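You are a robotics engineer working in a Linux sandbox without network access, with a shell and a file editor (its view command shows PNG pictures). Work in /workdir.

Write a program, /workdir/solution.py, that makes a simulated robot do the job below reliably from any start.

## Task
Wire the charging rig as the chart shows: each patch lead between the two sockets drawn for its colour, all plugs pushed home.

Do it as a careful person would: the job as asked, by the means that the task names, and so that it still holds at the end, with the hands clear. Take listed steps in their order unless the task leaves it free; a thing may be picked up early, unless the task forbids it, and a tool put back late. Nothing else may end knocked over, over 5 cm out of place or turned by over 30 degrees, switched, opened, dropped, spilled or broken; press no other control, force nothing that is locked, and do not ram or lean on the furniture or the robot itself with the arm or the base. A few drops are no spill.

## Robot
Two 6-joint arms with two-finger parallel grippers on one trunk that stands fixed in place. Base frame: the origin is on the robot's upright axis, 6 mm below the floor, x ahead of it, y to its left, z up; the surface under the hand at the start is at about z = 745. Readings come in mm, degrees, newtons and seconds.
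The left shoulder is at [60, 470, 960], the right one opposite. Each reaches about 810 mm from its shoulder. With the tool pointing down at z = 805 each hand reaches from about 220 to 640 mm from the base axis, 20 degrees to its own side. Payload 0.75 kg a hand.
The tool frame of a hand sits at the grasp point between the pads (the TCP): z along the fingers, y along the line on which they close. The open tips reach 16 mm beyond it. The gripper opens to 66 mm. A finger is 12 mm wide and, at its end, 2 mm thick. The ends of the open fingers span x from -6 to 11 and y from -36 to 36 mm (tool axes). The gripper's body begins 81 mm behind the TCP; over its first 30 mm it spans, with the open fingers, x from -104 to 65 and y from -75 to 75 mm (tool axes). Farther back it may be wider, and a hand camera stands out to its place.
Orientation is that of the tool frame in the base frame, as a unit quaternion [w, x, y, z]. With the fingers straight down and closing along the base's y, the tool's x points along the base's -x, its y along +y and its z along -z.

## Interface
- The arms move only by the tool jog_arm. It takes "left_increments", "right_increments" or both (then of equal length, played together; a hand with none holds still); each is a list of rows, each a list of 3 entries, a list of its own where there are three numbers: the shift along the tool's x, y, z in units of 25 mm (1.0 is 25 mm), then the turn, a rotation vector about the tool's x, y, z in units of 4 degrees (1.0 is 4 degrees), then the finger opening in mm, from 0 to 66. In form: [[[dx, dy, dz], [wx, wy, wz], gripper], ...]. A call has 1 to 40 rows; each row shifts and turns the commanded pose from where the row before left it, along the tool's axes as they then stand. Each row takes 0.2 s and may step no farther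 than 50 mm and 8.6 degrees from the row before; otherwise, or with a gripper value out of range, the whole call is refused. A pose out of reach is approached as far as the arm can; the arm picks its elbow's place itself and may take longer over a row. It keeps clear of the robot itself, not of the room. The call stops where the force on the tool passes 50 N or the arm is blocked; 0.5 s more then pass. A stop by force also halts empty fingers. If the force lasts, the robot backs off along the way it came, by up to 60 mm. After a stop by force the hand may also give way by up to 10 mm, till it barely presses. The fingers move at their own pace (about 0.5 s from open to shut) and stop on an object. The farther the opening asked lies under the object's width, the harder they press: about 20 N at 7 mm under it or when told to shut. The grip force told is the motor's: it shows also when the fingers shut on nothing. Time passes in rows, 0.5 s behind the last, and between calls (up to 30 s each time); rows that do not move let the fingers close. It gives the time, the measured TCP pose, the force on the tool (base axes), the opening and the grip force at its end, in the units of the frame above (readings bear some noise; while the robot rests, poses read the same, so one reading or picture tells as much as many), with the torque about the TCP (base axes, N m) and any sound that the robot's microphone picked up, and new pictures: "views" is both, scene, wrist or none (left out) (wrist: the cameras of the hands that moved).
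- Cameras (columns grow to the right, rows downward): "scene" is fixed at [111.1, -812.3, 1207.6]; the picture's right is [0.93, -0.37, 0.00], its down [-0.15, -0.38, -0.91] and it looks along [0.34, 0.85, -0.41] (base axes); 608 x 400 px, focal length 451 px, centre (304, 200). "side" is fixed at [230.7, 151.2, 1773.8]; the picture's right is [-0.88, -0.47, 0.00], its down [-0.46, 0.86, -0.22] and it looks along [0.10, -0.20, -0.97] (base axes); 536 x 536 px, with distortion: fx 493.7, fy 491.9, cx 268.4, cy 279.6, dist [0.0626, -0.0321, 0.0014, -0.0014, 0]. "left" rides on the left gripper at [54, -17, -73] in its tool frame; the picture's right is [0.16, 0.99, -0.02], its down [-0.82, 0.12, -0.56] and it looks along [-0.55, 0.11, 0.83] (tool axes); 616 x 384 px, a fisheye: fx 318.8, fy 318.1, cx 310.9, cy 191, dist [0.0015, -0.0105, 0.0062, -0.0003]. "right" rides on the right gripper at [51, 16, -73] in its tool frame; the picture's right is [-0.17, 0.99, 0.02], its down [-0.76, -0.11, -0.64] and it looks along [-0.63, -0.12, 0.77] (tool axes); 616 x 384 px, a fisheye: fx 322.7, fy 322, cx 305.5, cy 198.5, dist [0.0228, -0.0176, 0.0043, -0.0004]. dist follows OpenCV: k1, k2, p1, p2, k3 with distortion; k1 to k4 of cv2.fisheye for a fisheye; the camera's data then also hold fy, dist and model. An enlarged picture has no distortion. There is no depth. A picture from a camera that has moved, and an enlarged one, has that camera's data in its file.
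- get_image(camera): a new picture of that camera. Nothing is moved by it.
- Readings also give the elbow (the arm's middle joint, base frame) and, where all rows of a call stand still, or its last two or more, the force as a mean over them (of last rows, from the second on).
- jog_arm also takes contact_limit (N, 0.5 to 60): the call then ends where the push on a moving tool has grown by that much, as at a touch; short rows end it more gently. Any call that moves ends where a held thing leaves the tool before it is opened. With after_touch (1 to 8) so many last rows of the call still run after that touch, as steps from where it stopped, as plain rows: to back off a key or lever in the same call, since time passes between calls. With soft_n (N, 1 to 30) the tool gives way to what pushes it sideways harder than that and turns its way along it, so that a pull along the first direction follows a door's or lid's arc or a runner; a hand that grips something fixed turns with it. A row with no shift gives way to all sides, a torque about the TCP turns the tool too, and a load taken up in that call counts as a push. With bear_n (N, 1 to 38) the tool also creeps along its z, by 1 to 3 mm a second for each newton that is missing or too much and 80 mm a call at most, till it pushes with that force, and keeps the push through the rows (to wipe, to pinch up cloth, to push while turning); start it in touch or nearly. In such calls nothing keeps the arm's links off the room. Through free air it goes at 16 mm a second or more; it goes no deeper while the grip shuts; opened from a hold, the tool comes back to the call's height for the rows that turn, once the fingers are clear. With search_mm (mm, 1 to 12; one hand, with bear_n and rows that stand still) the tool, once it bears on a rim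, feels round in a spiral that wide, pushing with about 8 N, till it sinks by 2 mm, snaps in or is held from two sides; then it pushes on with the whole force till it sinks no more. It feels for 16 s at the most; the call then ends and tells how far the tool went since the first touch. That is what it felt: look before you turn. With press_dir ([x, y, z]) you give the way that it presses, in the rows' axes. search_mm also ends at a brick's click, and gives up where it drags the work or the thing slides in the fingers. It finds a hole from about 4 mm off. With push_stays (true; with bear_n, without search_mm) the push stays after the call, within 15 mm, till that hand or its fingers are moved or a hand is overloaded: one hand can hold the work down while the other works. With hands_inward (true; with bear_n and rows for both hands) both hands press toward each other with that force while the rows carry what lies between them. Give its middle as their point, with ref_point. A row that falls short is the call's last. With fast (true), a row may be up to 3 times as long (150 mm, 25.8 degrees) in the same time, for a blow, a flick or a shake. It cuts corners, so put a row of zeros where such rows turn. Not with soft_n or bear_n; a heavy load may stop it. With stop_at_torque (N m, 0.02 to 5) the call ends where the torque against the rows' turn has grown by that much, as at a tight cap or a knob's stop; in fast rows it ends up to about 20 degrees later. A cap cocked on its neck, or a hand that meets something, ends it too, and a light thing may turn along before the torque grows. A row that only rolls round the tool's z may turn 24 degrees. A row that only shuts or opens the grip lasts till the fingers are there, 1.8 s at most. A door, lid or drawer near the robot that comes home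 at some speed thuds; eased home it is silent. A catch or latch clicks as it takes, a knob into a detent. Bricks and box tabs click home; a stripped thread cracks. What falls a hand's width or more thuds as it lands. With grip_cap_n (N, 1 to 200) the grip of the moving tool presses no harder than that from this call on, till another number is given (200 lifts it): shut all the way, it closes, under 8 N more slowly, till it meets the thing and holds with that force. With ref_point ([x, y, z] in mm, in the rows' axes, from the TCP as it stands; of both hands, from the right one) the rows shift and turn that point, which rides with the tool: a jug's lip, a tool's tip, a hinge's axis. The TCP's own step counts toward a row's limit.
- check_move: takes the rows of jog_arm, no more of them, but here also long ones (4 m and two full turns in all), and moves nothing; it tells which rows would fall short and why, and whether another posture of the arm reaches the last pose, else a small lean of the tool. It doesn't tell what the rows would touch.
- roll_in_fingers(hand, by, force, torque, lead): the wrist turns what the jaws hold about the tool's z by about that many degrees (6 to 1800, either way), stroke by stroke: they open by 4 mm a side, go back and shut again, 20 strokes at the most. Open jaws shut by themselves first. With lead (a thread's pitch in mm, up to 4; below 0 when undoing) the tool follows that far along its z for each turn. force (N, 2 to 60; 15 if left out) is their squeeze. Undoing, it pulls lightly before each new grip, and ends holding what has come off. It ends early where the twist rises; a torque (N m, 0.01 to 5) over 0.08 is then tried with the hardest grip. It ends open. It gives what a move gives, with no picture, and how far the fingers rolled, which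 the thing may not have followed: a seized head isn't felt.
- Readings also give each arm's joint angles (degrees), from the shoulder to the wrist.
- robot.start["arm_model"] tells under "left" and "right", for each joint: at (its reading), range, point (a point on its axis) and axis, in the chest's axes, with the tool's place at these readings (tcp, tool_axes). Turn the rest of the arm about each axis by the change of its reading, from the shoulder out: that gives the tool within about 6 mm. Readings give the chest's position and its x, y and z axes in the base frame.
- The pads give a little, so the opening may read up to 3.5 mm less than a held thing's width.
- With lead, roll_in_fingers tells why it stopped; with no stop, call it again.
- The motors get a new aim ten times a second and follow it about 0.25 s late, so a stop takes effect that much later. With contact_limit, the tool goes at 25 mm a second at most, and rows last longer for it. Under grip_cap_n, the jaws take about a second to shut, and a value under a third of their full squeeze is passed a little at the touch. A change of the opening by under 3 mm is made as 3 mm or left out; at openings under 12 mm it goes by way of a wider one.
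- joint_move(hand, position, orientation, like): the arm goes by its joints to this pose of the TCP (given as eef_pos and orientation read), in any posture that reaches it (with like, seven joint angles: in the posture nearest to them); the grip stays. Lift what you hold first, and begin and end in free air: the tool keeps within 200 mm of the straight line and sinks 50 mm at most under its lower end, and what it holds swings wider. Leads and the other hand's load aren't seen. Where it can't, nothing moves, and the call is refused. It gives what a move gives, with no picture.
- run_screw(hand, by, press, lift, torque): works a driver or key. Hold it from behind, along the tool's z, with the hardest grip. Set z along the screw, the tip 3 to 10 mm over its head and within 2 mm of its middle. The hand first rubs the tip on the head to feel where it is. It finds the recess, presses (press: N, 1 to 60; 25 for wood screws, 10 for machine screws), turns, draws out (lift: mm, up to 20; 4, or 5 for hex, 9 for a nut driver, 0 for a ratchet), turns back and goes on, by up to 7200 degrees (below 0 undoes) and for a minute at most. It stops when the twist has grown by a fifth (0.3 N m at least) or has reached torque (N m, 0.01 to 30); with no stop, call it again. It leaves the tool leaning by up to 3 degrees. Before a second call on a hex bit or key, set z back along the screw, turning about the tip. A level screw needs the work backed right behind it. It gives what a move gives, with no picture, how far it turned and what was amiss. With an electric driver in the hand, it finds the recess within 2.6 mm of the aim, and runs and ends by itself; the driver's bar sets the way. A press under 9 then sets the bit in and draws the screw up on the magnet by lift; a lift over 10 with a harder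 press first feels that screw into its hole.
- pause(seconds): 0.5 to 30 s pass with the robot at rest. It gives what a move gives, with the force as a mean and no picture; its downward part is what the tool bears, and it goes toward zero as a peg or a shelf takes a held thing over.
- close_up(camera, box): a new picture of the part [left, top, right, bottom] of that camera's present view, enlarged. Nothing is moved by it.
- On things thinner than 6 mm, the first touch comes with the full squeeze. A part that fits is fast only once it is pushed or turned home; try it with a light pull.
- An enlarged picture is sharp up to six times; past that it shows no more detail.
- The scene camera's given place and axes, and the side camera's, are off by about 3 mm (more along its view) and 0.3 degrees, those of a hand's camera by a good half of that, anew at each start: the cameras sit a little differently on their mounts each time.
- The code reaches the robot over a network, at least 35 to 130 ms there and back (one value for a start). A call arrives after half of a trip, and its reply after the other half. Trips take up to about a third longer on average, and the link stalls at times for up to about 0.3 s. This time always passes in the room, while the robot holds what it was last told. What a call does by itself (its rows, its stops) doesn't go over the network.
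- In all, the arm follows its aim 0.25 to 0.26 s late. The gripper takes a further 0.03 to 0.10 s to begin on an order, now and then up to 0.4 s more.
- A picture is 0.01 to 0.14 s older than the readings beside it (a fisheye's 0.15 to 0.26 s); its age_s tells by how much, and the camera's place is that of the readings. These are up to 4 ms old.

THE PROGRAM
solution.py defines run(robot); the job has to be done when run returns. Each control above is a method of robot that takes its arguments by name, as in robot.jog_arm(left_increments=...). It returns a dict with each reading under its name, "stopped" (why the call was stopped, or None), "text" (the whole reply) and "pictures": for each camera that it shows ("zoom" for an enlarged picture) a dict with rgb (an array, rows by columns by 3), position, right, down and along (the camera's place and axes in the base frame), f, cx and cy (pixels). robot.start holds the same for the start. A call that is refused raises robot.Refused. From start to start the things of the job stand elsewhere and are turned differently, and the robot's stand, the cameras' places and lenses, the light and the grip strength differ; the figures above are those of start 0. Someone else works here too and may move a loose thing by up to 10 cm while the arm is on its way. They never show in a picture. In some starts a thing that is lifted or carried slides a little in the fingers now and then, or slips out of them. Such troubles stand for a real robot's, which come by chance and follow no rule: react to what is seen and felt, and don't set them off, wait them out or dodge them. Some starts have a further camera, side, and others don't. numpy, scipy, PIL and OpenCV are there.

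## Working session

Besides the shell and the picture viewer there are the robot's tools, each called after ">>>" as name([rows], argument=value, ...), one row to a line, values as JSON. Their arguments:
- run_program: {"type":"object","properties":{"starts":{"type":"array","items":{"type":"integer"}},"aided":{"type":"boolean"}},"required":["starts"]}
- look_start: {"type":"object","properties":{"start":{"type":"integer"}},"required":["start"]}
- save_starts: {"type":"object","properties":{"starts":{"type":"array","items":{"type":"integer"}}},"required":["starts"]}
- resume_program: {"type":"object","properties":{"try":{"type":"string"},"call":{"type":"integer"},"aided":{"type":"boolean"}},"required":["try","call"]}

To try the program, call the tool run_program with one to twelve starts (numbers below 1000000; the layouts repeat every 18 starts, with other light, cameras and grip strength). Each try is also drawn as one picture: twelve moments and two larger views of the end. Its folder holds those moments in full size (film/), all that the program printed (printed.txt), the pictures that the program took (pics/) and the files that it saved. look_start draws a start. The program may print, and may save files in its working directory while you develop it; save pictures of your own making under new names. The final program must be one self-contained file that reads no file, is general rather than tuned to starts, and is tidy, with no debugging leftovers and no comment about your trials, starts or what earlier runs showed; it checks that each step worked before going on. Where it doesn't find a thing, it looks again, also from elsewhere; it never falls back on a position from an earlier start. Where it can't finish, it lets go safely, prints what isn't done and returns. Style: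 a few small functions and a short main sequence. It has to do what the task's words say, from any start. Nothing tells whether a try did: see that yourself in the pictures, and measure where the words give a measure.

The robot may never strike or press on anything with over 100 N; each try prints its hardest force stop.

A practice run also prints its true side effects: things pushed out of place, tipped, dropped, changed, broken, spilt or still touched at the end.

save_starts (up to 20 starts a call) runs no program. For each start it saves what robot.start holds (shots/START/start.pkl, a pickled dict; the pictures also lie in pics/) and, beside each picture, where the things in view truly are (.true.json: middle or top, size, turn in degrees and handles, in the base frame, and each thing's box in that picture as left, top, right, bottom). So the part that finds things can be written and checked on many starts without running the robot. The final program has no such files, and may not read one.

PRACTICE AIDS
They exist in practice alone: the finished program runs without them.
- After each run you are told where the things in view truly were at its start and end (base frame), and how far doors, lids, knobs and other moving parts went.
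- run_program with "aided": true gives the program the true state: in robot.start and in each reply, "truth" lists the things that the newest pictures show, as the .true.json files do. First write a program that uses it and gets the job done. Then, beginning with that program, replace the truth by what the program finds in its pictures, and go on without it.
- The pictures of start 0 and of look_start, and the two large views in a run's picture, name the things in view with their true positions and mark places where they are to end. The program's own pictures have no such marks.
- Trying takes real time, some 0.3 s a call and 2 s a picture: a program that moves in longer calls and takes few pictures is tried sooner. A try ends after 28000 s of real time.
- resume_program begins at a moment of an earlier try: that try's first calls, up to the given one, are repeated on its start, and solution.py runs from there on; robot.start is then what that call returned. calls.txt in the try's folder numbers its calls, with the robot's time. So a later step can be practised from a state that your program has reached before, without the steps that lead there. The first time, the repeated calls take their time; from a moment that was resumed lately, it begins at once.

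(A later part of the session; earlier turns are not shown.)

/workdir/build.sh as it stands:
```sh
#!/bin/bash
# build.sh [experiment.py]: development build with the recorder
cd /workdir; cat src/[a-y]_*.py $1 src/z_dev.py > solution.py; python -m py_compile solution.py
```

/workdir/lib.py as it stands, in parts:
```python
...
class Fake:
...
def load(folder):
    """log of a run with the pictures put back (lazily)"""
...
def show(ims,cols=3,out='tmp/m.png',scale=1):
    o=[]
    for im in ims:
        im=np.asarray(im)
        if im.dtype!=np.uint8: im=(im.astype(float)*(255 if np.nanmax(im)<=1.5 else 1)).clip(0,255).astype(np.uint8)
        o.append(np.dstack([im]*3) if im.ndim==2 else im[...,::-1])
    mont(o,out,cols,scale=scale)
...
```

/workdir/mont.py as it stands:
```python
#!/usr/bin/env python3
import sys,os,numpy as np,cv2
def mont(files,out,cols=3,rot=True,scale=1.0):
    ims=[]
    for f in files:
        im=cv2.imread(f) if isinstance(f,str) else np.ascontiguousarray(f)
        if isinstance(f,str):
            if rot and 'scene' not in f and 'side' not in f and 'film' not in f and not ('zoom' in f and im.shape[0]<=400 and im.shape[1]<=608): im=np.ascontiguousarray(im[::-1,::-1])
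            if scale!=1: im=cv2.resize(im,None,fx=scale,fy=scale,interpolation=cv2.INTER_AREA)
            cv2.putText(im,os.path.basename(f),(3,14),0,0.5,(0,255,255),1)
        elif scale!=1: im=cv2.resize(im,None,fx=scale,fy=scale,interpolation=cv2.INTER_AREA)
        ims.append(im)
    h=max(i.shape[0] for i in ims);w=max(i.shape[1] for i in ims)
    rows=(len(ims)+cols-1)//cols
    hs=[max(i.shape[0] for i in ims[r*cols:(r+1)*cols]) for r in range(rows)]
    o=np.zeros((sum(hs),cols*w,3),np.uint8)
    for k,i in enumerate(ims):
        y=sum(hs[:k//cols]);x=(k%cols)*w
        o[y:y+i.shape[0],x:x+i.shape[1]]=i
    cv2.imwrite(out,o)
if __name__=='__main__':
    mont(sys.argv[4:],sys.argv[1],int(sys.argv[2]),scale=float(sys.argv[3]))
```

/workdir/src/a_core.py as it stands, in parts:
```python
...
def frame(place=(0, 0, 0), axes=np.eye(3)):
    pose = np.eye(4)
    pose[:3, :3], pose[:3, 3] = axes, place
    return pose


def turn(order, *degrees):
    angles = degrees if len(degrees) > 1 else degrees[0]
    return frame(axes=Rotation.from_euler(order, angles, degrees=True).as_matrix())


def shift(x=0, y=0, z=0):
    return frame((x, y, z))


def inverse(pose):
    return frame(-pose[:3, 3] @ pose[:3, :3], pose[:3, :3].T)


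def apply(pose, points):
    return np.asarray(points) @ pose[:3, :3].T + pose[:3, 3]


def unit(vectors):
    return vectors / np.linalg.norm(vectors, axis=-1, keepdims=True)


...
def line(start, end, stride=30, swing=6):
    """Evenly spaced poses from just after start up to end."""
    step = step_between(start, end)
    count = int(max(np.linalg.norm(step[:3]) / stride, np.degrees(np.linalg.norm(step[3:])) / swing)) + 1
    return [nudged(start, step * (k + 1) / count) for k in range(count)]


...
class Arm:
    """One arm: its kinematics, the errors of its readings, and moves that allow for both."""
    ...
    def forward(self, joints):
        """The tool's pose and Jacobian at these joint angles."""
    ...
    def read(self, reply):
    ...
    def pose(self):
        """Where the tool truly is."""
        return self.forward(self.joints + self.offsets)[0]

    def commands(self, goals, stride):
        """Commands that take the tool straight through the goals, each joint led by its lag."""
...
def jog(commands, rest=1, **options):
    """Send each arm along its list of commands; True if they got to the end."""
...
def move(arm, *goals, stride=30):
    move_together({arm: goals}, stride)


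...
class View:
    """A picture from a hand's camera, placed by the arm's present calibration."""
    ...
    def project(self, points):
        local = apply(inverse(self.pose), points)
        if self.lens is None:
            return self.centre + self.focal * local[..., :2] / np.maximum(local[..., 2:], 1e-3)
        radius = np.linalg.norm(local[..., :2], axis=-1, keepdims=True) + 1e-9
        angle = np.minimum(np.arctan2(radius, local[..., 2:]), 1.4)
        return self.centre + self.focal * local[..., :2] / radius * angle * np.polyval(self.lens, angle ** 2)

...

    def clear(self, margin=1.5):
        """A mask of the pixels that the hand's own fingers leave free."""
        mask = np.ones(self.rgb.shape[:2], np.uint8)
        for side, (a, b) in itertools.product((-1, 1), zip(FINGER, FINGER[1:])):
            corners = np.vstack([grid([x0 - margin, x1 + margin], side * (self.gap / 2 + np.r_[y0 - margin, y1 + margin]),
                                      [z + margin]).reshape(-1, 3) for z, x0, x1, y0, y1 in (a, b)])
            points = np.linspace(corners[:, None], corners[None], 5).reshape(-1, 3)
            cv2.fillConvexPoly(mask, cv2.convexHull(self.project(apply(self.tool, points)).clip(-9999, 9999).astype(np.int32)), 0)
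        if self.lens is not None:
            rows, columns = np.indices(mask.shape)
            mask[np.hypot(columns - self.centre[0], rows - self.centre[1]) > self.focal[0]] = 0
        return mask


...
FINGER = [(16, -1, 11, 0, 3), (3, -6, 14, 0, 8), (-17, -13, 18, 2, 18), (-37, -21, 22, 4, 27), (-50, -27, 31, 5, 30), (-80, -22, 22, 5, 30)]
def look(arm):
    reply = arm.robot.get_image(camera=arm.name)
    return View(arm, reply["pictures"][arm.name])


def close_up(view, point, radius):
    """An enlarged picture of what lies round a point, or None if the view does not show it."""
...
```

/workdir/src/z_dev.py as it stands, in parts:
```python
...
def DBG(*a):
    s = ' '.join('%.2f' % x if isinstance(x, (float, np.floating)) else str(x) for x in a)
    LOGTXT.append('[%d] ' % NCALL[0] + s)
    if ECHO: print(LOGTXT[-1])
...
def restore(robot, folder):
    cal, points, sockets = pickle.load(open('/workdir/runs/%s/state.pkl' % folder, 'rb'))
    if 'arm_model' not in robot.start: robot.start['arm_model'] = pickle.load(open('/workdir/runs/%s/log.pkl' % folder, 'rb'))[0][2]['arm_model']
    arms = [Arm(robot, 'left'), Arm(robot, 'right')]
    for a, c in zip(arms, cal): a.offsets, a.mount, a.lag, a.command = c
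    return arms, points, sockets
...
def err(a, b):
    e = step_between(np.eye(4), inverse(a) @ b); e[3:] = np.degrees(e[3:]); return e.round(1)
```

View /workdir/tmp/m.png

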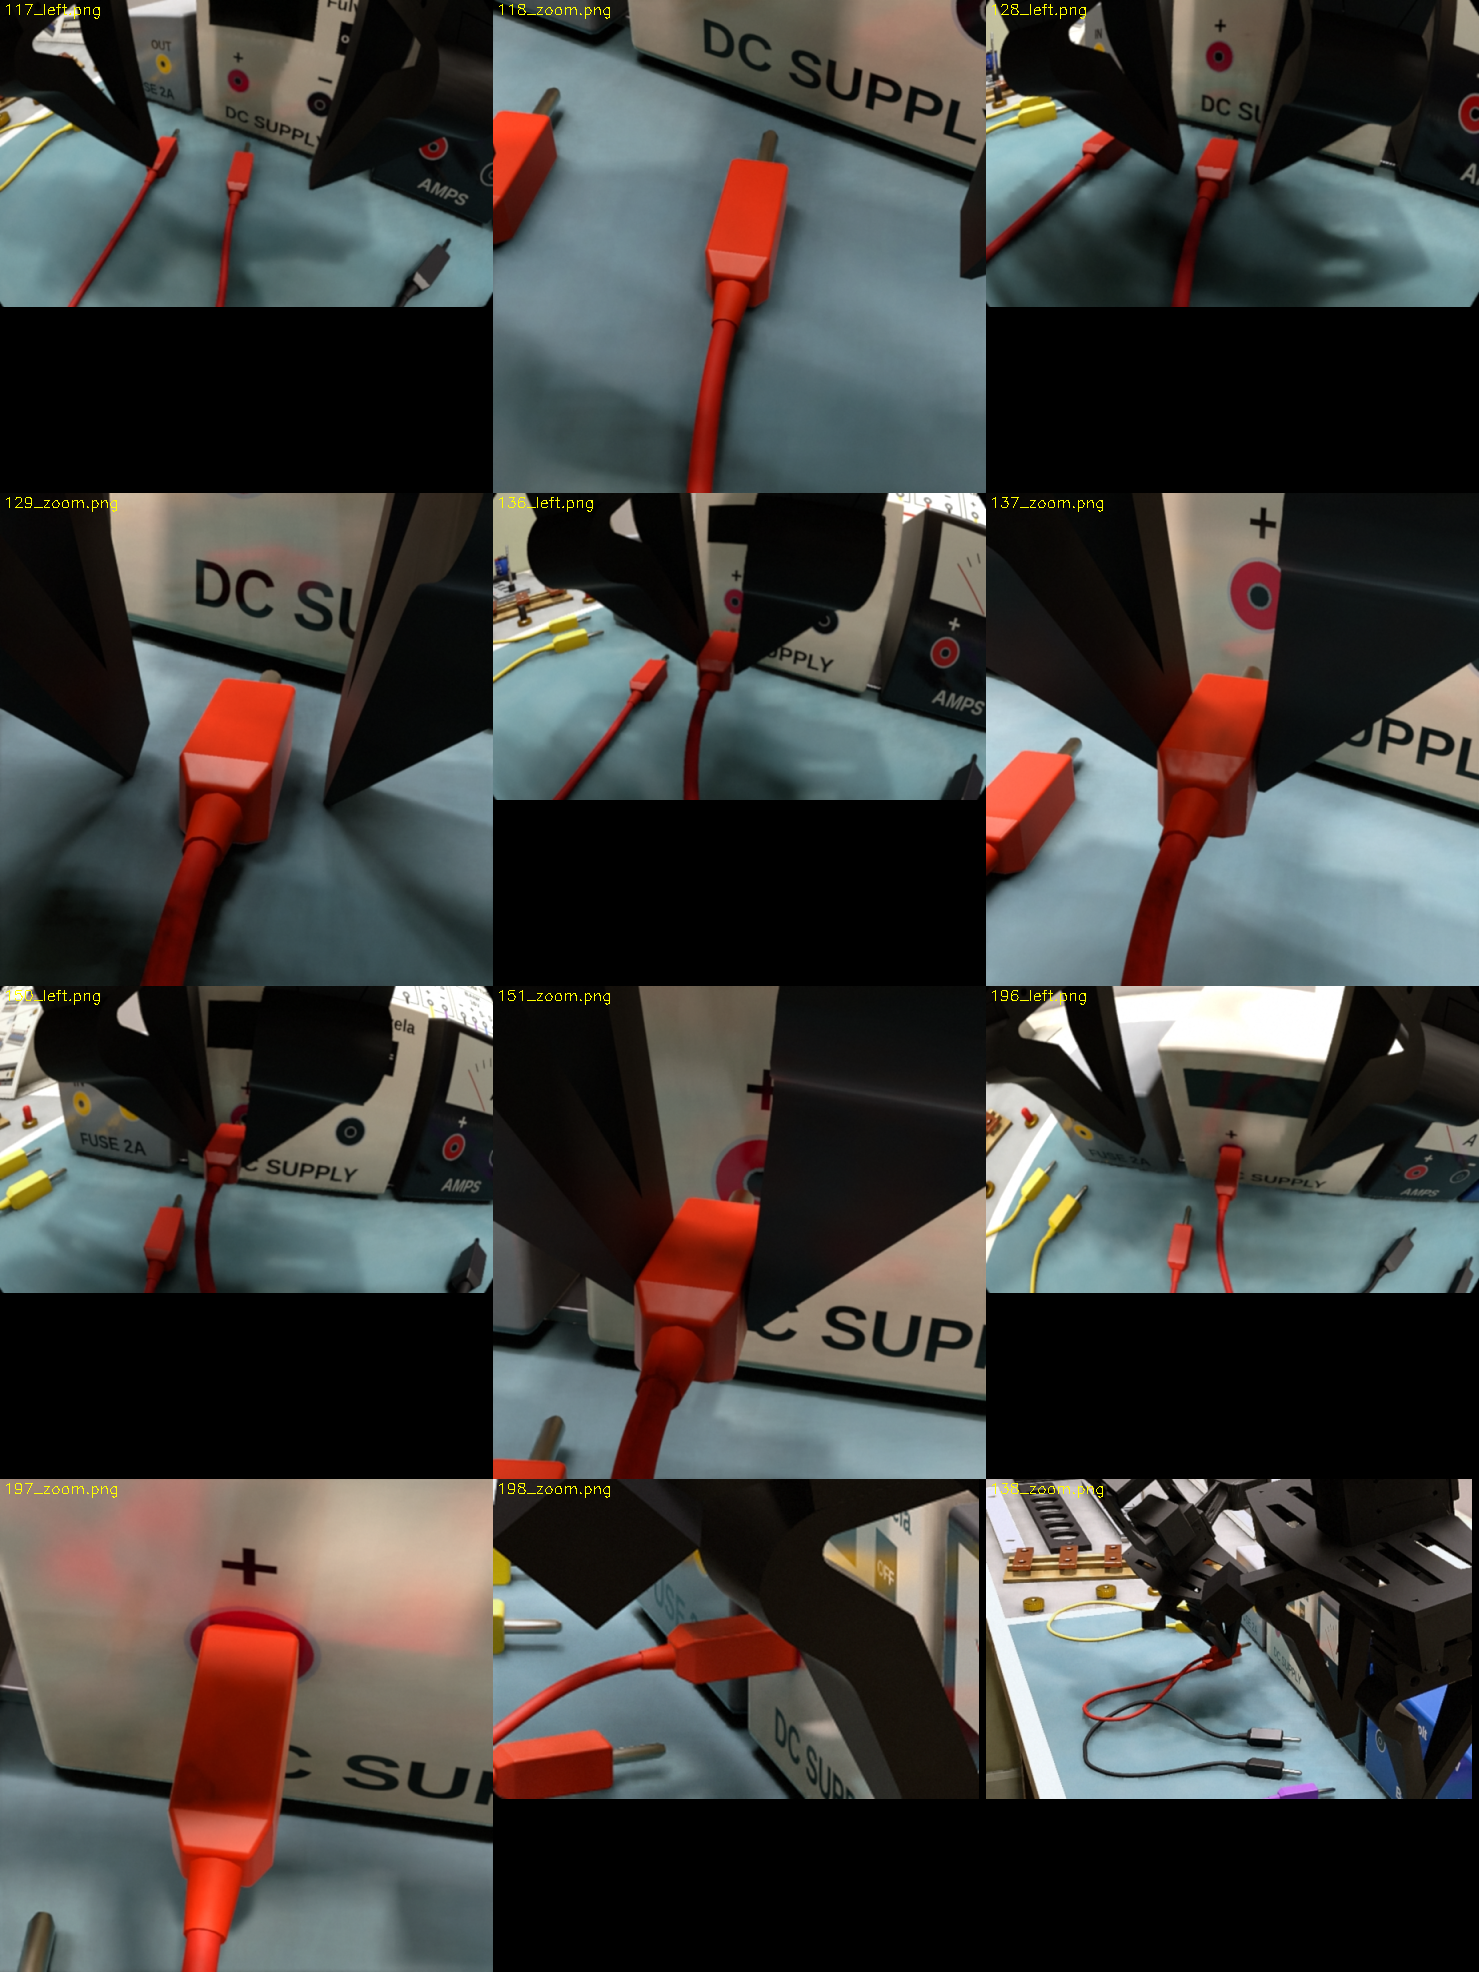

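```bash
cd /workdir && cat > e4.py <<'EOF'

BASE = '010_start0'
def run(robot):
    arms, G, S = restore(robot, '011_start0'); arm = arms[0]; arm.opening = 0
    for dy, dz in ((0, 0), (1.5, 0), (-1.5, 0), (0, 1.5), (0, -1.5), (2.5, 0), (-2.5, 0), (0, 2.5), (0, -2.5), (3.5, 0), (-3.5, 0), (0, 3.5), (0, -3.5)):
        for d in (34, 28, 24, 21):
            move(arm, S[2] @ shift(-d, dy, dz) @ G, stride=10)
        DBG('---', dy, dz, err(S[2], arm.pose @ inverse(G)), arm.force)
        for d in (18, 15, 12, 9):
            jog({arm: arm.commands([S[2] @ shift(-d, dy, dz) @ G], 50)}, rest=2)
            DBG('in', d, err(S[2], arm.pose @ inverse(G)), arm.force, arm.gap, robot.last.get('heard'))
        v = look(arm); DBG([(t['centre'], t['yaw'], t['tilt']) for t in robot.last['truth'] if t['name'] == 'red patch plug']); close_up(v, apply(arm.pose @ inverse(G), (-10, 0, 0)), 30)
EOF
./build.sh e4.py
```

```text
(no output)
```

>>> resume_program(try="011_start0", call=129, aided=true)

```text
start 0: the program ran to its end; ended at 283 s after 130 calls; force stops 0; side effects: rig red lead b is still touched; picture: runs/013_start0/film.png
truly, at the start (base frame, mm): red patch lead middle [380.0, 96.0, 749.0]; red patch plug middle [471.0, 149.0, 752.0], turned -73.0 degrees; red patch plug middle [480.0, 95.0, 752.0], turned -74.0 degrees; yellow patch lead middle [392.0, 309.0, 748.0]; yellow patch plug middle [497.0, 294.0, 752.0], turned -112.0 degrees; yellow patch plug middle [478.0, 246.0, 752.0], turned -112.0 degrees; purple patch lead middle [338.0, -138.0, 748.0]; purple patch plug middle [439.0, -121.0, 752.0], turned -95.0 degrees; purple patch plug middle [434.0, -173.0, 752.0], turned -95.0 degrees; black patch lead middle [360.0, 9.0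, 749.0]; black patch plug middle [458.0, -29.0, 752.0], turned -124.0 degrees; black patch plug middle [430.0, -74.0, 752.0], turned -127.0 degrees; blue patch lead middle [280.0, -362.0, 749.0]; blue patch plug middle [378.0, -331.0, 752.0], turned -87.0 degrees; blue patch plug middle [379.0, -383.0, 752.0], turned -89.0 degrees; green patch lead middle [296.0, -291.0, 748.0]
truly, at the end (base frame, mm): red patch lead middle [386.0, 124.0, 759.0]; red patch plug middle [470.0, 147.0, 752.0], turned -89.0 degrees; red patch plug middle [493.0, 119.0, 784.0], turned -94.0 degrees; yellow patch lead middle [392.0, 309.0, 748.0]; yellow patch plug middle [497.0, 294.0, 752.0], turned -112.0 degrees; yellow patch plug middle [478.0, 246.0, 752.0], turned -112.0 degrees; purple patch lead middle [338.0, -138.0, 748.0]; purple patch plug middle [439.0, -121.0, 752.0], turned -95.0 degrees; purple patch plug middle [434.0, -173.0, 752.0], turned -95.0 degrees; black patch lead middle [372.0, 36.0, 753.0]; black patch plug middle [481.0, 19.0, 753.0], turned -117.0 degrees; black patch plug middle [430.0, -74.0, 752.0], turned -137.0 degrees; blue patch lead middle [280.0, -362.0, 749.0]; blue patch plug middle [378.0, -331.0, 752.0], turned -87.0 degrees; blue patch plug middle [379.0, -383.0, 752.0], turned -89.0 degrees; green patch lead middle [296.0, -291.0, 748.0]
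```

```bash
cd /workdir && cat runs/013_start0/dbg.txt
```

```text
[4] --- 0 0 [-19.5   0.5   0.2  -0.2  -0.3  -0. ] [-4.1  3.2  1.5]
[5] in 18 [-17.6   0.1  -0.1  -0.4   0.1  -0.1] [-6.   6.1  1.7] 11.30 None
[6] in 15 [-13.5  -0.6  -0.   -0.2  -0.2  -0. ] [-6.9  5.3  1.3] 11.30 None
[7] in 12 [-12.2  -0.6   0.2  -0.2  -0.2  -0. ] [-7.1  7.   1.9] 11.30 None
[8] in 9 [-10.3  -1.1  -0.1  -0.3  -0.1  -0.3] [-6.6  6.6  1.8] 11.00 None
[9] [([470.0, 147.0, 752.0], -89.0, 90), ([496.0, 120.0, 790.0], -94.0, 90)]
[14] --- 1.50 0 [-21.4   0.9  -0.4   0.1   0.1  -0.2] [-6.   6.3  1.5]
[15] in 18 [-17.8   1.   -0.5   0.1   0.1  -0.3] [-6.1  6.4  1. ] 11.00 None
[16] in 15 [-13.9   0.3  -0.1   0.1   0.   -0.3] [-6.5  6.7  1.8] 11.00 None
[17] in 12 [-11.4  -0.8  -0.2  -0.3   0.1   0.1] [-6.6  6.3  1.9] 11.00 None
[18] in 9 [-9.  -1.2 -0.2  0.1  0.  -0.3] [-12.6   7.8   4.9] 11.00 None
[19] [([470.0, 147.0, 752.0], -89.0, 90), ([497.0, 119.0, 789.0], -94.0, 90)]
[24] --- -1.50 0 [-21.2  -1.3  -0.1   0.1   0.3  -0.2] [-7.2  6.7  1.8]
[25] in 18 [-19.2  -1.4   0.1   0.2   0.2   0.2] [-5.5  6.2  1.5] 11.00 None
[26] in 15 [-16.2  -2.9   0.9   0.1  -0.2   0.2] [-4.7  5.6  2.2] 11.00 None
[27] in 12 [-13.7  -4.6  -0.1  -0.    0.2  -0.3] [-6.2  3.5  2.1] 11.00 None
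[28] in 9 [-13.3  -5.1  -1.3   0.1   0.4  -0.1] [-13.    7.8   3.6] 11.00 None
[29] [([470.0, 147.0, 752.0], -89.0, 90), ([492.0, 116.0, 788.0], -94.0, 90)]
[34] --- 0 1.50 [-20.8   0.3   0.9   0.1   0.3  -0. ] [-6.5  6.3  0.6]
[35] in 18 [-18.9   0.1   0.7   0.   -0.1  -0.1] [-5.2  4.   2.6] 11.00 None
[36] in 15 [-14.4   0.6   0.5   0.   -0.2  -0.1] [-5.8  6.9  1.5] 11.00 None
[37] in 12 [-12.1  -0.7   0.4   0.   -0.3  -0.1] [-6.6  6.8  1.5] 11.00 None
[38] in 9 [-9.7 -1.  -0.   0.2 -0.2 -0.3] [-8.   6.8  2.6] 11.00 None
[39] [([470.0, 147.0, 752.0], -89.0, 90), ([496.0, 120.0, 790.0], -94.0, 90)]
[44] --- 0 -1.50 [-21.6   0.4  -2.    0.1  -0.1   0.1] [-6.2  5.7  3.2]
[45] in 18 [-19.    1.2  -2.5   0.1  -0.    0.2] [-6.5  5.5  2.7] 11.00 None
[46] in 15 [-16.3   0.6  -2.5  -0.   -0.    0.2] [-6.   5.5  2.7] 11.00 None
[47] in 12 [-13.4   0.7  -2.5  -0.1  -0.1   0.1] [-7.   6.9  2. ] 11.00 None
[48] in 9 [-13.6  -0.6  -4.2   0.3   0.5  -0.1] [-10.1   7.4   2.3] 11.00 None
[49] [([470.0, 147.0, 752.0], -89.0, 90), ([493.0, 120.0, 786.0], -94.0, 90)]
[54] --- 2.50 0 [-22.1   3.8  -1.2   0.1   0.2  -0. ] [-7.1  6.9  2. ]
[55] in 18 [-18.8   3.3   0.2  -0.1   0.1   0.3] [-6.   6.6  1.8] 11.00 None
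[56] in 15 [-16.    2.9  -0.   -0.2   0.    0.2] [-5.7  6.6  1.3] 11.00 None
[57] in 12 [-13.6   2.4  -1.3  -0.1   0.    0.4] [-7.6  6.8  1.2] 11.00 None
[58] in 9 [-13.5   1.5  -3.3  -0.1   0.4   0.4] [-10.8   6.6   2.8] 11.00 None
[59] [([470.0, 147.0, 752.0], -89.0, 90), ([493.0, 122.0, 787.0], -93.0, 90)]
[64] --- -2.50 0 [-21.1  -3.1  -1.    0.    0.1  -0.1] [-6.3  6.3  1.3]
[65] in 18 [-18.2  -3.9   0.4   0.   -0.1  -0.1] [-5.6  5.9  1.5] 11.00 None
[66] in 15 [-15.1  -4.4   1.2   0.   -0.1  -0.1] [-5.5  6.4  2.2] 11.00 None
[67] in 12 [-13.6  -6.   -0.7  -0.4   0.3   0.3] [-7.9  3.3  4. ] 11.00 None
[68] in 9 [-13.6  -6.6  -1.1  -0.    0.4  -0.3] [-11.8   6.9   2.3] 11.00 None
[69] [([470.0, 147.0, 752.0], -89.0, 90), ([492.0, 114.0, 789.0], -94.0, 90)]
[74] --- 0 2.50 [-20.8   0.4   3.    0.   -0.2   0. ] [-6.4  7.1  2. ]
[75] in 18 [-18.1  -1.2   1.6  -0.1   0.2   0. ] [-6.1  6.1  0.7] 11.00 None
[76] in 15 [-15.3  -0.7   2.6  -0.1   0.   -0. ] [-7.1  6.9  1. ] 11.00 None
[77] in 12 [-13.4  -1.2   1.9   0.1   0.   -0.3] [-7.4  7.1  0.9] 11.00 None
[78] in 9 [-11.   -1.3   0.4  -0.1   0.4   0.1] [-7.6  6.5  0.4] 11.00 None
[79] [([470.0, 147.0, 752.0], -89.0, 90), ([495.0, 119.0, 790.0], -94.0, 90)]
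[84] --- 0 -2.50 [-21.   -1.3  -2.7  -0.4   0.1  -0.2] [-2.6  3.1  1.9]
[85] in 18 [-18.4   0.9  -2.5   0.2  -0.2  -0.3] [-5.8  5.4  2.1] 11.00 None
[86] in 15 [-16.    0.6  -3.5  -0.    0.3   0.1] [-6.4  6.5  1.6] 11.00 None
[87] in 12 [-13.6   0.5  -4.7  -0.1   0.3   0. ] [-7.2  5.5  2.3] 11.00 None
[88] in 9 [-13.5   0.1  -5.5   0.1   0.5   0.1] [-10.    7.3   2.6] 11.00 None
[89] [([470.0, 147.0, 752.0], -89.0, 90), ([493.0, 121.0, 784.0], -94.0, 90)]
[94] --- 3.50 0 [-20.2   3.8  -0.6   0.3  -0.1  -0.2] [-4.7  6.1  1.8]
[95] in 18 [-17.3   4.9  -0.3   0.2  -0.2  -0. ] [-6.4  5.7  2.3] 11.00 None
[96] in 15 [-14.5   4.3   0.5   0.1  -0.2   0.2] [-6.6  7.8  1.2] 11.00 None
[97] in 12 [-13.4   3.6  -0.5   0.1   0.1   0.3] [-10.1   7.5   1.9] 11.00 None
[98] in 9 [-12.9  -0.6  -1.5  -0.    0.4  -0.4] [-12.2   6.4   4.5] 11.00 None
[99] [([470.0, 147.0, 752.0], -89.0, 90), ([493.0, 120.0, 788.0], -94.0, 90)]
[104] --- -3.50 0 [-22.6  -4.4  -0.    0.1   0.1  -0. ] [-6.   6.2  0.9]
[105] in 18 [-18.3  -4.    0.4   0.   -0.2  -0.1] [-5.4  5.4  2.3] 11.00 None
[106] in 15 [-15.   -1.3  -0.6   0.1  -0.1   0.2] [-5.8  6.1  2.4] 11.00 None
[107] in 12 [-12.3  -1.7  -0.6  -0.1  -0.1   0.2] [-9.7  8.3  3.9] 11.00 None
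[108] in 9 [-12.2  -2.   -0.6  -0.1   0.3   0.5] [-15.3  12.9   5.9] 11.00 None
[109] [([470.0, 147.0, 752.0], -89.0, 90), ([494.0, 119.0, 789.0], -93.0, 90)]
[114] --- 0 3.50 [-20.5  -0.2   3.1  -0.1   0.2   0. ] [-6.1  5.8  2.1]
[115] in 18 [-18.4   1.2   3.    0.1   0.1  -0. ] [-5.9  7.1  0.4] 11.00 None
[116] in 15 [-14.9   0.7   3.6   0.2  -0.2  -0.1] [-6.   6.3  1. ] 11.00 None
[117] in 12 [-13.6  -0.1   2.5   0.1   0.1  -0.1] [-7.8  6.6  1.1] 11.00 None
[118] in 9 [-12.7  -0.5   1.4   0.2   0.3  -0.3] [-9.4  6.3  0.5] 11.00 None
[119] [([470.0, 147.0, 752.0], -89.0, 90), ([493.0, 120.0, 791.0], -94.0, 90)]
[124] --- 0 -3.50 [-20.7  -0.3  -3.5  -0.1   0.1   0. ] [-5.8  5.4  1.5]
[125] in 18 [-17.9   0.6  -3.7  -0.1   0.1   0. ] [-6.5  6.2  1.3] 11.00 None
[126] in 15 [-14.6  -0.3  -3.4  -0.1   0.    0. ] [-7.7  6.3  0.6] 11.00 None
[127] in 12 [-13.5  -0.5  -4.3  -0.1   0.3  -0.1] [-9.5  7.   1.6] 11.00 None
[128] in 9 [-13.6  -1.6  -6.5   0.2   0.9  -0. ] [-15.2   9.3   3.7] 11.00 None
[129] [([470.0, 147.0, 752.0], -89.0, 90), ([493.0, 119.0, 784.0], -94.0, 90)]
[130] cpu 0.72
```

```bash
cd /workdir && cat > e5.py <<'EOF'

BASE = '010_start0'
def run(robot):
    arms, G, S = restore(robot, '011_start0'); arm = arms[0]; arm.opening = 0
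    for dy, dz, opt in ((-1, 0, dict(bear_n=25)), (-1, 0, dict(bear_n=25, search_mm=5)), (2.5, 0, dict(bear_n=25, search_mm=5)), (-4.5, 0, dict(bear_n=25, search_mm=5)), (-1, 3.5, dict(bear_n=25, search_mm=5)), (-1, -3.5, dict(bear_n=25, search_mm=5))):
        for d in (34, 28, 24, 20, 17):
            move(arm, S[2] @ shift(-d, dy, dz) @ G, stride=10)
        DBG('---', dy, dz, err(S[2], arm.pose @ inverse(G)), arm.force, robot.last['t'])
        jog({arm: []}, rest=5, press_dir=G[0, :3].tolist(), **opt)
        DBG('in', err(S[2], arm.pose @ inverse(G)), arm.force, arm.gap, robot.last.get('heard'), robot.last['t'], robot.last['text'].split('\nt:')[0][:400])
        v = look(arm); DBG([(t['centre'], t['yaw'], t['tilt']) for t in robot.last['truth'] if t['name'] == 'red patch plug']); close_up(v, apply(arm.pose @ inverse(G), (-10, 0, 0)), 30)
        jog({arm: []}, rest=2)
        DBG('rest', err(S[2], arm.pose @ inverse(G)), arm.force)
        arm.command = arm.forward(arm.joints)[0]
        for d in (10, 25, 40):
            jog({arm: arm.commands([S[2] @ shift(-d, -1, 0) @ G], 3)}, rest=2)
            DBG('out', d, err(S[2], arm.pose @ inverse(G)), arm.force, arm.gap, robot.last.get('heard'))
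EOF
./build.sh e5.py
```

```text
(no output)
```

>>> resume_program(try="011_start0", call=129, aided=true)

```text
start 0: the program ran to its end; ended at 295 s after 72 calls; force stops 0; side effects: rig red lead b is still touched; picture: runs/014_start0/film.png
truly, at the start (base frame, mm): red patch lead middle [380.0, 96.0, 749.0]; red patch plug middle [471.0, 149.0, 752.0], turned -73.0 degrees; red patch plug middle [480.0, 95.0, 752.0], turned -74.0 degrees; yellow patch lead middle [392.0, 309.0, 748.0]; yellow patch plug middle [497.0, 294.0, 752.0], turned -112.0 degrees; yellow patch plug middle [478.0, 246.0, 752.0], turned -112.0 degrees; purple patch lead middle [338.0, -138.0, 748.0]; purple patch plug middle [439.0, -121.0, 752.0], turned -95.0 degrees; purple patch plug middle [434.0, -173.0, 752.0], turned -95.0 degrees; black patch lead middle [360.0, 9.0, 749.0]; black patch plug middle [458.0, -29.0, 752.0], turned -124.0 degrees; black patch plug middle [430.0, -74.0, 752.0], turned -127.0 degrees; blue patch lead middle [280.0, -362.0, 749.0]; blue patch plug middle [378.0, -331.0, 752.0], turned -87.0 degrees; blue patch plug middle [379.0, -383.0, 752.0], turned -89.0 degrees; green patch lead middle [296.0, -291.0, 748.0]
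truly, at the end (base frame, mm): red patch lead middle [381.0, 124.0, 765.0]; red patch plug middle [471.0, 147.0, 752.0], turned -91.0 degrees; red patch plug middle [478.0, 120.0, 805.0], turned -96.0 degrees; yellow patch lead middle [392.0, 309.0, 748.0]; yellow patch plug middle [497.0, 294.0, 752.0], turned -112.0 degrees; yellow patch plug middle [478.0, 246.0, 752.0], turned -112.0 degrees; purple patch lead middle [338.0, -138.0, 748.0]; purple patch plug middle [439.0, -121.0, 752.0], turned -95.0 degrees; purple patch plug middle [434.0, -173.0, 752.0], turned -95.0 degrees; black patch lead middle [374.0, 40.0, 758.0]; black patch plug middle [472.0, 12.0, 754.0], turned -125.0 degrees; black patch plug middle [430.0, -73.0, 752.0], turned -143.0 degrees; blue patch lead middle [280.0, -362.0, 749.0]; blue patch plug middle [378.0, -331.0, 752.0], turned -87.0 degrees; blue patch plug middle [379.0, -383.0, 752.0], turned -89.0 degrees; green patch lead middle [296.0, -291.0, 748.0]
```

```bash
cd /workdir && cat runs/014_start0/dbg.txt
```

```text
[5] --- -1 0 [-17.   -0.9   0.4  -0.    0.2   0. ] [-6.3  6.9  1.4] 158.50
[6] in [ 2.8 -1.7 -0.4  0.6  1.1  0.5] [-29.2  19.3  12.5] 11.30 snap 160.10 t: 160.1
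left_eef_pos: [505.8, 117.6, 802.5]
left_orientation: [0.255, 0.036, 0.966, 0.007]
left_ft_force: [-29.2, 19.3, 12.5]
left_mean force: [-16.11, 12.36, 6.49]
left_ft_torque: [-0.01, -0.25, 0.0]
left_opening: 11.3
left_grip_force: 20.1
left_joint angles: [45.3, 42.0, 0.0, 81.9, -33.2, 39.2, 63.9]
left_elbow: [232.0, 296.1, 1143.1]
right_eef_pos: [327.2, -439.0, 977.6]
right_orientation: [0.
[7] [([471.0, 147.0, 752.0], -92.0, 90), ([509.0, 118.0, 790.0], -93.0, 90)]
[9] rest [ 2.8 -1.7 -0.5  0.6  1.1  0.5] [-28.   18.6  13. ]
[10] out 10 [ 2.1 -1.1  0.2 -0.7 -1.8 -0.6] [ 14.9 -13.5  -5.4] 11.30 None
[11] out 25 [-15.6   0.8  -3.1  -0.5  -1.4  -0.7] [ 5.2 -4.5 -3.9] 11.30 pop
[12] out 40 [-30.1   2.8  -4.8   0.   -1.2  -0.5] [ 6.5 -5.9 -4.4] 11.30 None
[17] --- -1 0 [-13.6   1.1  -0.2  -0.1   0.2   0.4] [-1.7  2.8 -3.2] 174.80
[18] STOP stopped in row 5 (left hand): it sank and bears again, or is held from two sides; the commanded pose is now the measured one t: 177.9
[18] in [-4.9 -1.2  1.3  0.   2.1  0.6] [-5.   2.7  5.4] 11.30 None 177.90 t: 177.9
left_eef_pos: [498.4, 118.8, 804.5]
left_orientation: [0.246, 0.034, 0.969, 0.003]
left_ft_force: [-5.0, 2.7, 5.4]
left_mean force: [-17.51, 12.07, -1.64]
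left_ft_torque: [-0.23, -0.19, -0.03]
left_opening: 11.3
left_grip_force: 20.0
left_joint angles: [45.4, 40.7, 0.0, 83.4, -31.6, 39.0, 63.3]
left_elbow: [228.9, 297.9, 1147.9]
right_eef_pos: [327.2, -438.8, 977.7]
right_orientation: [0.
[19] [([471.0, 147.0, 752.0], -90.0, 90), ([501.0, 119.0, 791.0], -93.0, 86)]
[21] rest [-5.  -1.3  1.3 -0.1  2.1  0.6] [-3.7  1.5  4.9]
[22] out 10 [-7.4 -1.2  1.   0.1 -0.6 -0.4] [13.3 -7.9 -7.7] 11.30 None
[23] out 25 [-27.2  -5.9   3.9  -0.   -0.8  -0.9] [ 7.3 -7.9 -3.8] 11.30 None
[24] out 40 [-40.7  -5.6   5.8  -0.1  -1.   -1. ] [ 6.6 -5.7 -3.5] 11.00 None
[29] --- 2.50 0 [-17.2   1.7   0.6  -0.2   0.   -0.1] [-5.7  5.3  2.4] 191.20
[30] STOP stopped in row 5 (left hand): it sank and bears again, or is held from two sides; the commanded pose is now the measured one t: 194.2
[30] in [-1.6 -1.3  0.6 -0.5  1.3  0.1] [-2.1  0.7  1. ] 11.30 None 194.20 t: 194.2
left_eef_pos: [501.4, 118.7, 803.4]
left_orientation: [0.253, 0.037, 0.967, -0.003]
left_ft_force: [-2.1, 0.7, 1.0]
left_mean force: [-14.74, 10.38, 5.42]
left_ft_torque: [-0.21, -0.07, -0.15]
left_opening: 11.3
left_grip_force: 20.1
left_joint angles: [45.2, 40.8, 0.0, 83.9, -32.8, 37.4, 64.0]
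left_elbow: [229.9, 298.9, 1147.9]
right_eef_pos: [327.2, -438.8, 977.7]
right_orientation: [0.
[31] [([471.0, 147.0, 752.0], -91.0, 90), ([504.0, 119.0, 791.0], -93.0, 88)]
[33] rest [-1.7 -1.3  0.6 -0.6  1.3  0.2] [-0.2  0.5  1.5]
[34] out 10 [-12.6  -2.5   1.4  -0.   -0.1  -0.3] [ 5.9 -4.6 -3.9] 11.30 None
[35] out 25 [-28.2  -5.2   3.7  -0.1  -0.4  -0.8] [ 6.8 -8.4 -3.6] 11.30 None
[36] out 40 [-42.   -6.9   4.8  -0.3  -0.8  -0.8] [ 5.9 -7.  -3.8] 11.30 None
[41] --- -4.50 0 [-16.9  -4.4   0.3   0.2   0.1  -0.2] [-5.7  7.7  1.1] 206.90
[42] in [-13.4   3.5 -10.6   1.8   3.3  -1.6] [-19.4   1.8  -4.3] 11.00 None 222.90 t: 222.9
left_eef_pos: [490.5, 124.6, 793.0]
left_orientation: [0.236, 0.057, 0.97, 0.013]
left_ft_force: [-19.4, 1.8, -4.3]
left_mean force: [-15.06, 2.66, 0.74]
left_ft_torque: [-0.11, 0.15, -0.21]
left_opening: 11.0
left_grip_force: 19.5
left_joint angles: [45.5, 40.9, 0.0, 85.3, -31.7, 38.3, 61.1]
left_elbow: [229.1, 298.0, 1147.9]
right_eef_pos: [327.2, -438.9, 977.8]
right_orientation: [0.08
[43] [([471.0, 147.0, 752.0], -89.0, 90), ([493.0, 125.0, 780.0], -95.0, 86)]
[45] rest [-13.3   3.5 -10.5   1.8   3.3  -1.6] [-19.1   2.3  -5.1]
[46] out 10 [-13.2   2.6 -10.4   0.4   1.4   1.3] [-9.3 -9.2 -7.7] 11.00 None
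[47] out 25 [-13.6   2.3  17.1  -0.7  -1.7   1.2] [ 0.1 -7.2 -6.7] 11.00 None
[48] out 40 [-18.2   5.   31.3  -1.6  -3.4   1.3] [ 5.7 -6.9 -3.1] 11.00 None
[53] --- -1 3.50 [-13.1   5.9   7.   -0.7   0.4   1.1] [-14.1   1.1   4.9] 238.40
[54] in [-13.1  -3.2  12.7  -0.5   1.5   2.4] [-13.8   1.1   4.5] 11.00 None 253.60 t: 253.6
left_eef_pos: [490.1, 117.0, 815.8]
left_orientation: [0.252, 0.017, 0.968, 0.002]
left_ft_force: [-13.8, 1.1, 4.5]
left_mean force: [-16.39, 3.34, -0.12]
left_ft_torque: [0.2, 0.3, 0.29]
left_opening: 11.0
left_grip_force: 19.5
left_joint angles: [46.6, 38.8, 0.0, 84.8, -33.0, 40.0, 67.1]
left_elbow: [221.0, 300.2, 1156.1]
right_eef_pos: [327.2, -438.9, 977.8]
right_orientation: [0.086, 
[55] [([471.0, 147.0, 752.0], -90.0, 90), ([492.0, 117.0, 803.0], -91.0, 91)]
[57] rest [-13.   -3.2  12.7  -0.5   1.5   2.3] [-15.4   0.7   4.4]
[58] out 10 [-9.8 -1.1 -9.4  0.6  0.  -0.5] [-13.7   1.2  11.7] 11.30 None
[59] out 25 [-23.8  -8.4   4.6  -0.1  -1.7  -1.9] [ 6.  -7.2 -4.5] 11.30 None
[60] out 40 [-42.7  -8.    3.9  -1.   -0.9  -1.2] [ 6.3 -8.1 -4.3] 11.30 None
[65] --- -1 -3.50 [-16.3   3.6  -7.4   0.3   0.4   0.1] [-5.6  5.8  2.6] 268.00
[66] in [ 0.4 -1.6 -2.5  1.9  6.5  0.7] [-26.6  10.6   2.6] 11.30 None 286.40 t: 286.4
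left_eef_pos: [504.6, 117.8, 802.1]
left_orientation: [0.209, 0.037, 0.977, 0.021]
left_ft_force: [-26.6, 10.6, 2.6]
left_mean force: [-16.37, 8.7, 0.28]
left_ft_torque: [0.45, 0.52, 0.19]
left_opening: 11.3
left_grip_force: 20.0
left_joint angles: [44.6, 43.7, 0.0, 76.6, -25.3, 45.9, 55.8]
left_elbow: [237.9, 293.9, 1136.1]
right_eef_pos: [327.2, -438.9, 977.8]
right_orientation: [0.086,
[67] [([471.0, 147.0, 752.0], -91.0, 90), ([505.0, 118.0, 789.0], -93.0, 91)]
[69] rest [ 0.4 -1.6 -2.5  1.9  6.5  0.7] [-27.3   9.7   3.5]
[70] out 10 [ 0.2 -1.4 -0.2 -0.5 -1.9 -0.7] [ 12.3  -8.2 -13.1] 11.30 None
[71] out 25 [-17.2  -5.5  14.5  -2.   -1.9   0.7] [ 6.5 -6.5 -4. ] 11.30 None
[72] out 40 [-26.5  -1.5  16.6  -0.4  -3.5  -0.7] [ 5.2 -7.1 -4.1] 11.30 None
[72] cpu 0.50
```

```bash
cd /workdir && python - <<'EOF'
import re
s=open('src/a_core.py').read()
s=s.replace('''    def clear(self, margin=1.5):''','''    def clear(self, margin=1.5, fingers=(-1, 1)):''').replace("itertools.product((-1, 1), zip(FINGER, FINGER[1:]))","itertools.product(fingers, zip(FINGER, FINGER[1:]))")
open('src/a_core.py','w').write(s)
EOF
cat > src/e_fit.py <<'EOF'


# Sections through a plug's square body: x and half its width.
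BODY = np.array([(-30, 4), (-26, 6), (0, 6)])


def plug_edges(eye):
    """Short strokes along those edges of a plug that show from a place in the plug's frame."""
    corners = np.array([[(x, half * y, half * z) for y, z in ((1, 1), (1, -1), (-1, -1), (-1, 1))] for x, half in BODY])
    edges = [(ring[k], ring[k - 1]) for ring in corners for k in range(4)] + list(zip(*corners[:2])) + list(zip(*corners[1:]))
    for side in unit(np.cross((1, 0, 0), eye)) * [[-1], [1]]:
        edges += [(2 * side, 2 * side + (14, 0, 0)), (3.2 * side - (30, 0, 0), 2.2 * side - (38, 0, 0))]
    dots = [np.linspace(a, b, 2 + int(np.linalg.norm((a - b) * (0.5, 1, 1)))) for a, b in edges]
    strokes = np.vstack([np.stack([row[:-1], row[1:]], 1) for row in dots])
    sight = strokes.mean(1) + np.geomspace(0.5, 50, 20)[:, None, None] * unit(eye - strokes.mean(1))
    hidden = np.abs(sight[..., 1:]).max(-1) < np.interp(sight[..., 0], *BODY.T, left=0, right=0) - 0.05
    return strokes[~hidden.any(0)]


def edge_field(view, blur):
    """The edges in a picture as complex numbers: their softened contrast, and twice their direction."""
    image = cv2.GaussianBlur(np.log(view.rgb + np.float32(12)), None, blur)
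    down, right = np.gradient(image * blur, axis=(0, 1))
    squares = (down - 1j * right) ** 2
    near_finger = np.sign(view.in_tool[1:2, 3])
    return squares.sum(2) / (np.abs(squares).sum(2) + 2e-4) ** 0.8 * view.clear(0.5, near_finger)


def fit_plug(views, guess, spread, size):
    """The pose near the guess at which a plug's edges match the pictures best, and how well they do."""
    random, steps, reach = np.random.default_rng(0), np.zeros((1, 6)), np.array(spread, float)
    for blur, count in ((1, 4000), (0.7, 2000), (0.5, 1500), (0.35, 1000), (0.25, 600), (0.2, 600), (0.2, 600)):
        steps = np.vstack([steps, random.choice(steps, count) + reach * random.normal(size=(count, 6))])
        turns = Rotation.from_rotvec(steps[:, 3:], degrees=True).as_matrix()
        poses = np.tile(np.eye(4), (len(steps), 1, 1))
        poses[:, :3, :3], poses[:, :3, 3] = turns, steps[:, :3]
        poses = guess @ shift(-15) @ poses @ shift(15)
        scores = 0
        for view in views:
            eye = apply(inverse(poses[0]), view.pose[:3, 3])
            field = edge_field(view, blur * view.focal[0] / np.linalg.norm(eye))
            strokes = plug_edges(eye).reshape(-1, 3) * size
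            ends = view.project(strokes @ poses[:, :3, :3].swapaxes(1, 2) + poses[:, None, :3, 3])
            column, row = np.moveaxis((ends[:, ::2] + ends[:, 1::2]) / 2, -1, 0)
            along = (ends[:, ::2] - ends[:, 1::2]) @ (1, -1j)
            scores = scores + (ndimage.map_coordinates(field, (row, column), order=1) * (along / np.abs(along)) ** 2).real.mean(1) / len(views)
        best = np.argsort(0.002 * ((steps / spread) ** 2).sum(1) - scores)[:count // 50]
        steps, reach = steps[best], np.minimum(reach, blur * np.array([1, 1, 1, 6, 4, 4])) * 0.8
    return poses[best[0]], scores[best[0]]
EOF
cat >> lib.py <<'EOF'
def views_of(folder, cal_from=None, kinds=('zoom',)):
    """(call, View) for every hand picture of a run"""
    log=load(folder); st=log[0][2]
    cal=pickle.load(open((cal_from or folder)+'/state.pkl','rb'))[0]
    rb=Fake(st); arms={n:Arm(rb,n) for n in('left','right')}
    for a,c in zip(arms.values(),cal): a.offsets,a.mount=c[:2]
    out=[]
    for k,(n,kw,r) in enumerate(log):
        if 'left_eef_pos' in r:
            for a in arms.values(): a.read(r)
        if kw.get('camera') in arms:
            for c,p in r['pictures'].items():
                if (c if c=='zoom' else 'full') in kinds: out.append((k,View(arms[kw['camera']],p)))
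    return out
def overlay(v,pose,size=1,col=(0,255,0),im=None):
    im=(np.sqrt(v.rgb/255.)*255).astype(np.uint8) if im is None else im
    for a,b in v.project(apply(pose,plug_edges(apply(inverse(pose),v.pose[:3,3]))*size)):
        cv2.line(im,tuple(((a*.75+b*.25)*16).astype(int)),tuple(((a*.25+b*.75)*16).astype(int)),col,1,cv2.LINE_AA,4)
    return im
EOF
cat > t5.py <<'EOF'
from lib import *
cal,G,S=pickle.load(open('runs/011_start0/state.pkl','rb'))
size=np.linalg.norm(S[6][:3,3]-S[9][:3,3])/132; print(size, np.linalg.norm(S[0][:3,3]-S[11][:3,3]))
V=views_of('runs/011_start0'); print([k for k,v in V])
p=shift(492,98,S[2][2,3]-38)@turn('z',16); ims=[]
t=time.time(); q,s=fit_plug([V[0][1],V[1][1]],p,(3,3,1.5,5,3,8),size); print(err(p,q),s,time.time()-t)
ims+=[overlay(V[i][1],q,size) for i in(0,1)]
W=views_of('runs/013_start0','runs/011_start0')
for k,v in V[2:]+W[::3]:
    g=v.tool@inverse(G); q,s=fit_plug([v],g,(3,1,2,1,6,1),size); print(k,err(g,q),round(s,3),apply(inverse(g)@q,(17,0,0)))
    ims.append(overlay(v,q,size))
show([i[::-1,::-1] for i in ims[:6]],3)
EOF
python t5.py
```

```text
1.0075757575757573 607.5002057612819
[3, 12, 16, 20, 24, 28, 33]
[ 4.7 -1.1 -0.7 -0.3  0.2  0.3] 0.5225305987839475 1.2339322566986084
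16 [-2.9  1.1 -0.5 -0.1  0.2 -0.5] 0.398 [14.07  0.92 -0.56]
20 [-2.   1.5 -0.7 -0.4 -0.4  0. ] 0.423 [15.01  1.5  -0.56]
24 [-2.2  1.3 -0.7 -0.1 -0.1 -0.2] 0.429 [14.78  1.23 -0.64]
28 [-2.4  1.  -0.8  0.2 -0.1 -0.1] 0.4 [14.62  0.93 -0.73]
33 [-2.9  1.4 -0.1  0.1 -0.2  0.2] 0.402 [14.1   1.45 -0.03]
10 [-2.   1.8 -0.7 -0.8 -0.5  0. ] 0.397 [15.04  1.8  -0.51]
40 [-2.2  1.8 -0.8 -0.6 -0.3  0.2] 0.39 [14.83  1.82 -0.73]
70 [-2.7  1.2 -0.5  0.   0.3  0.1] 0.388 [14.26  1.23 -0.54]
100 [-2.8  1.6 -0.5  1.1 -0.3 -0. ] 0.406 [14.2   1.55 -0.41]
130 [-1.6  1.6 -0.4 -0.5 -1.   0.1] 0.396 [15.41  1.66 -0.11]
```

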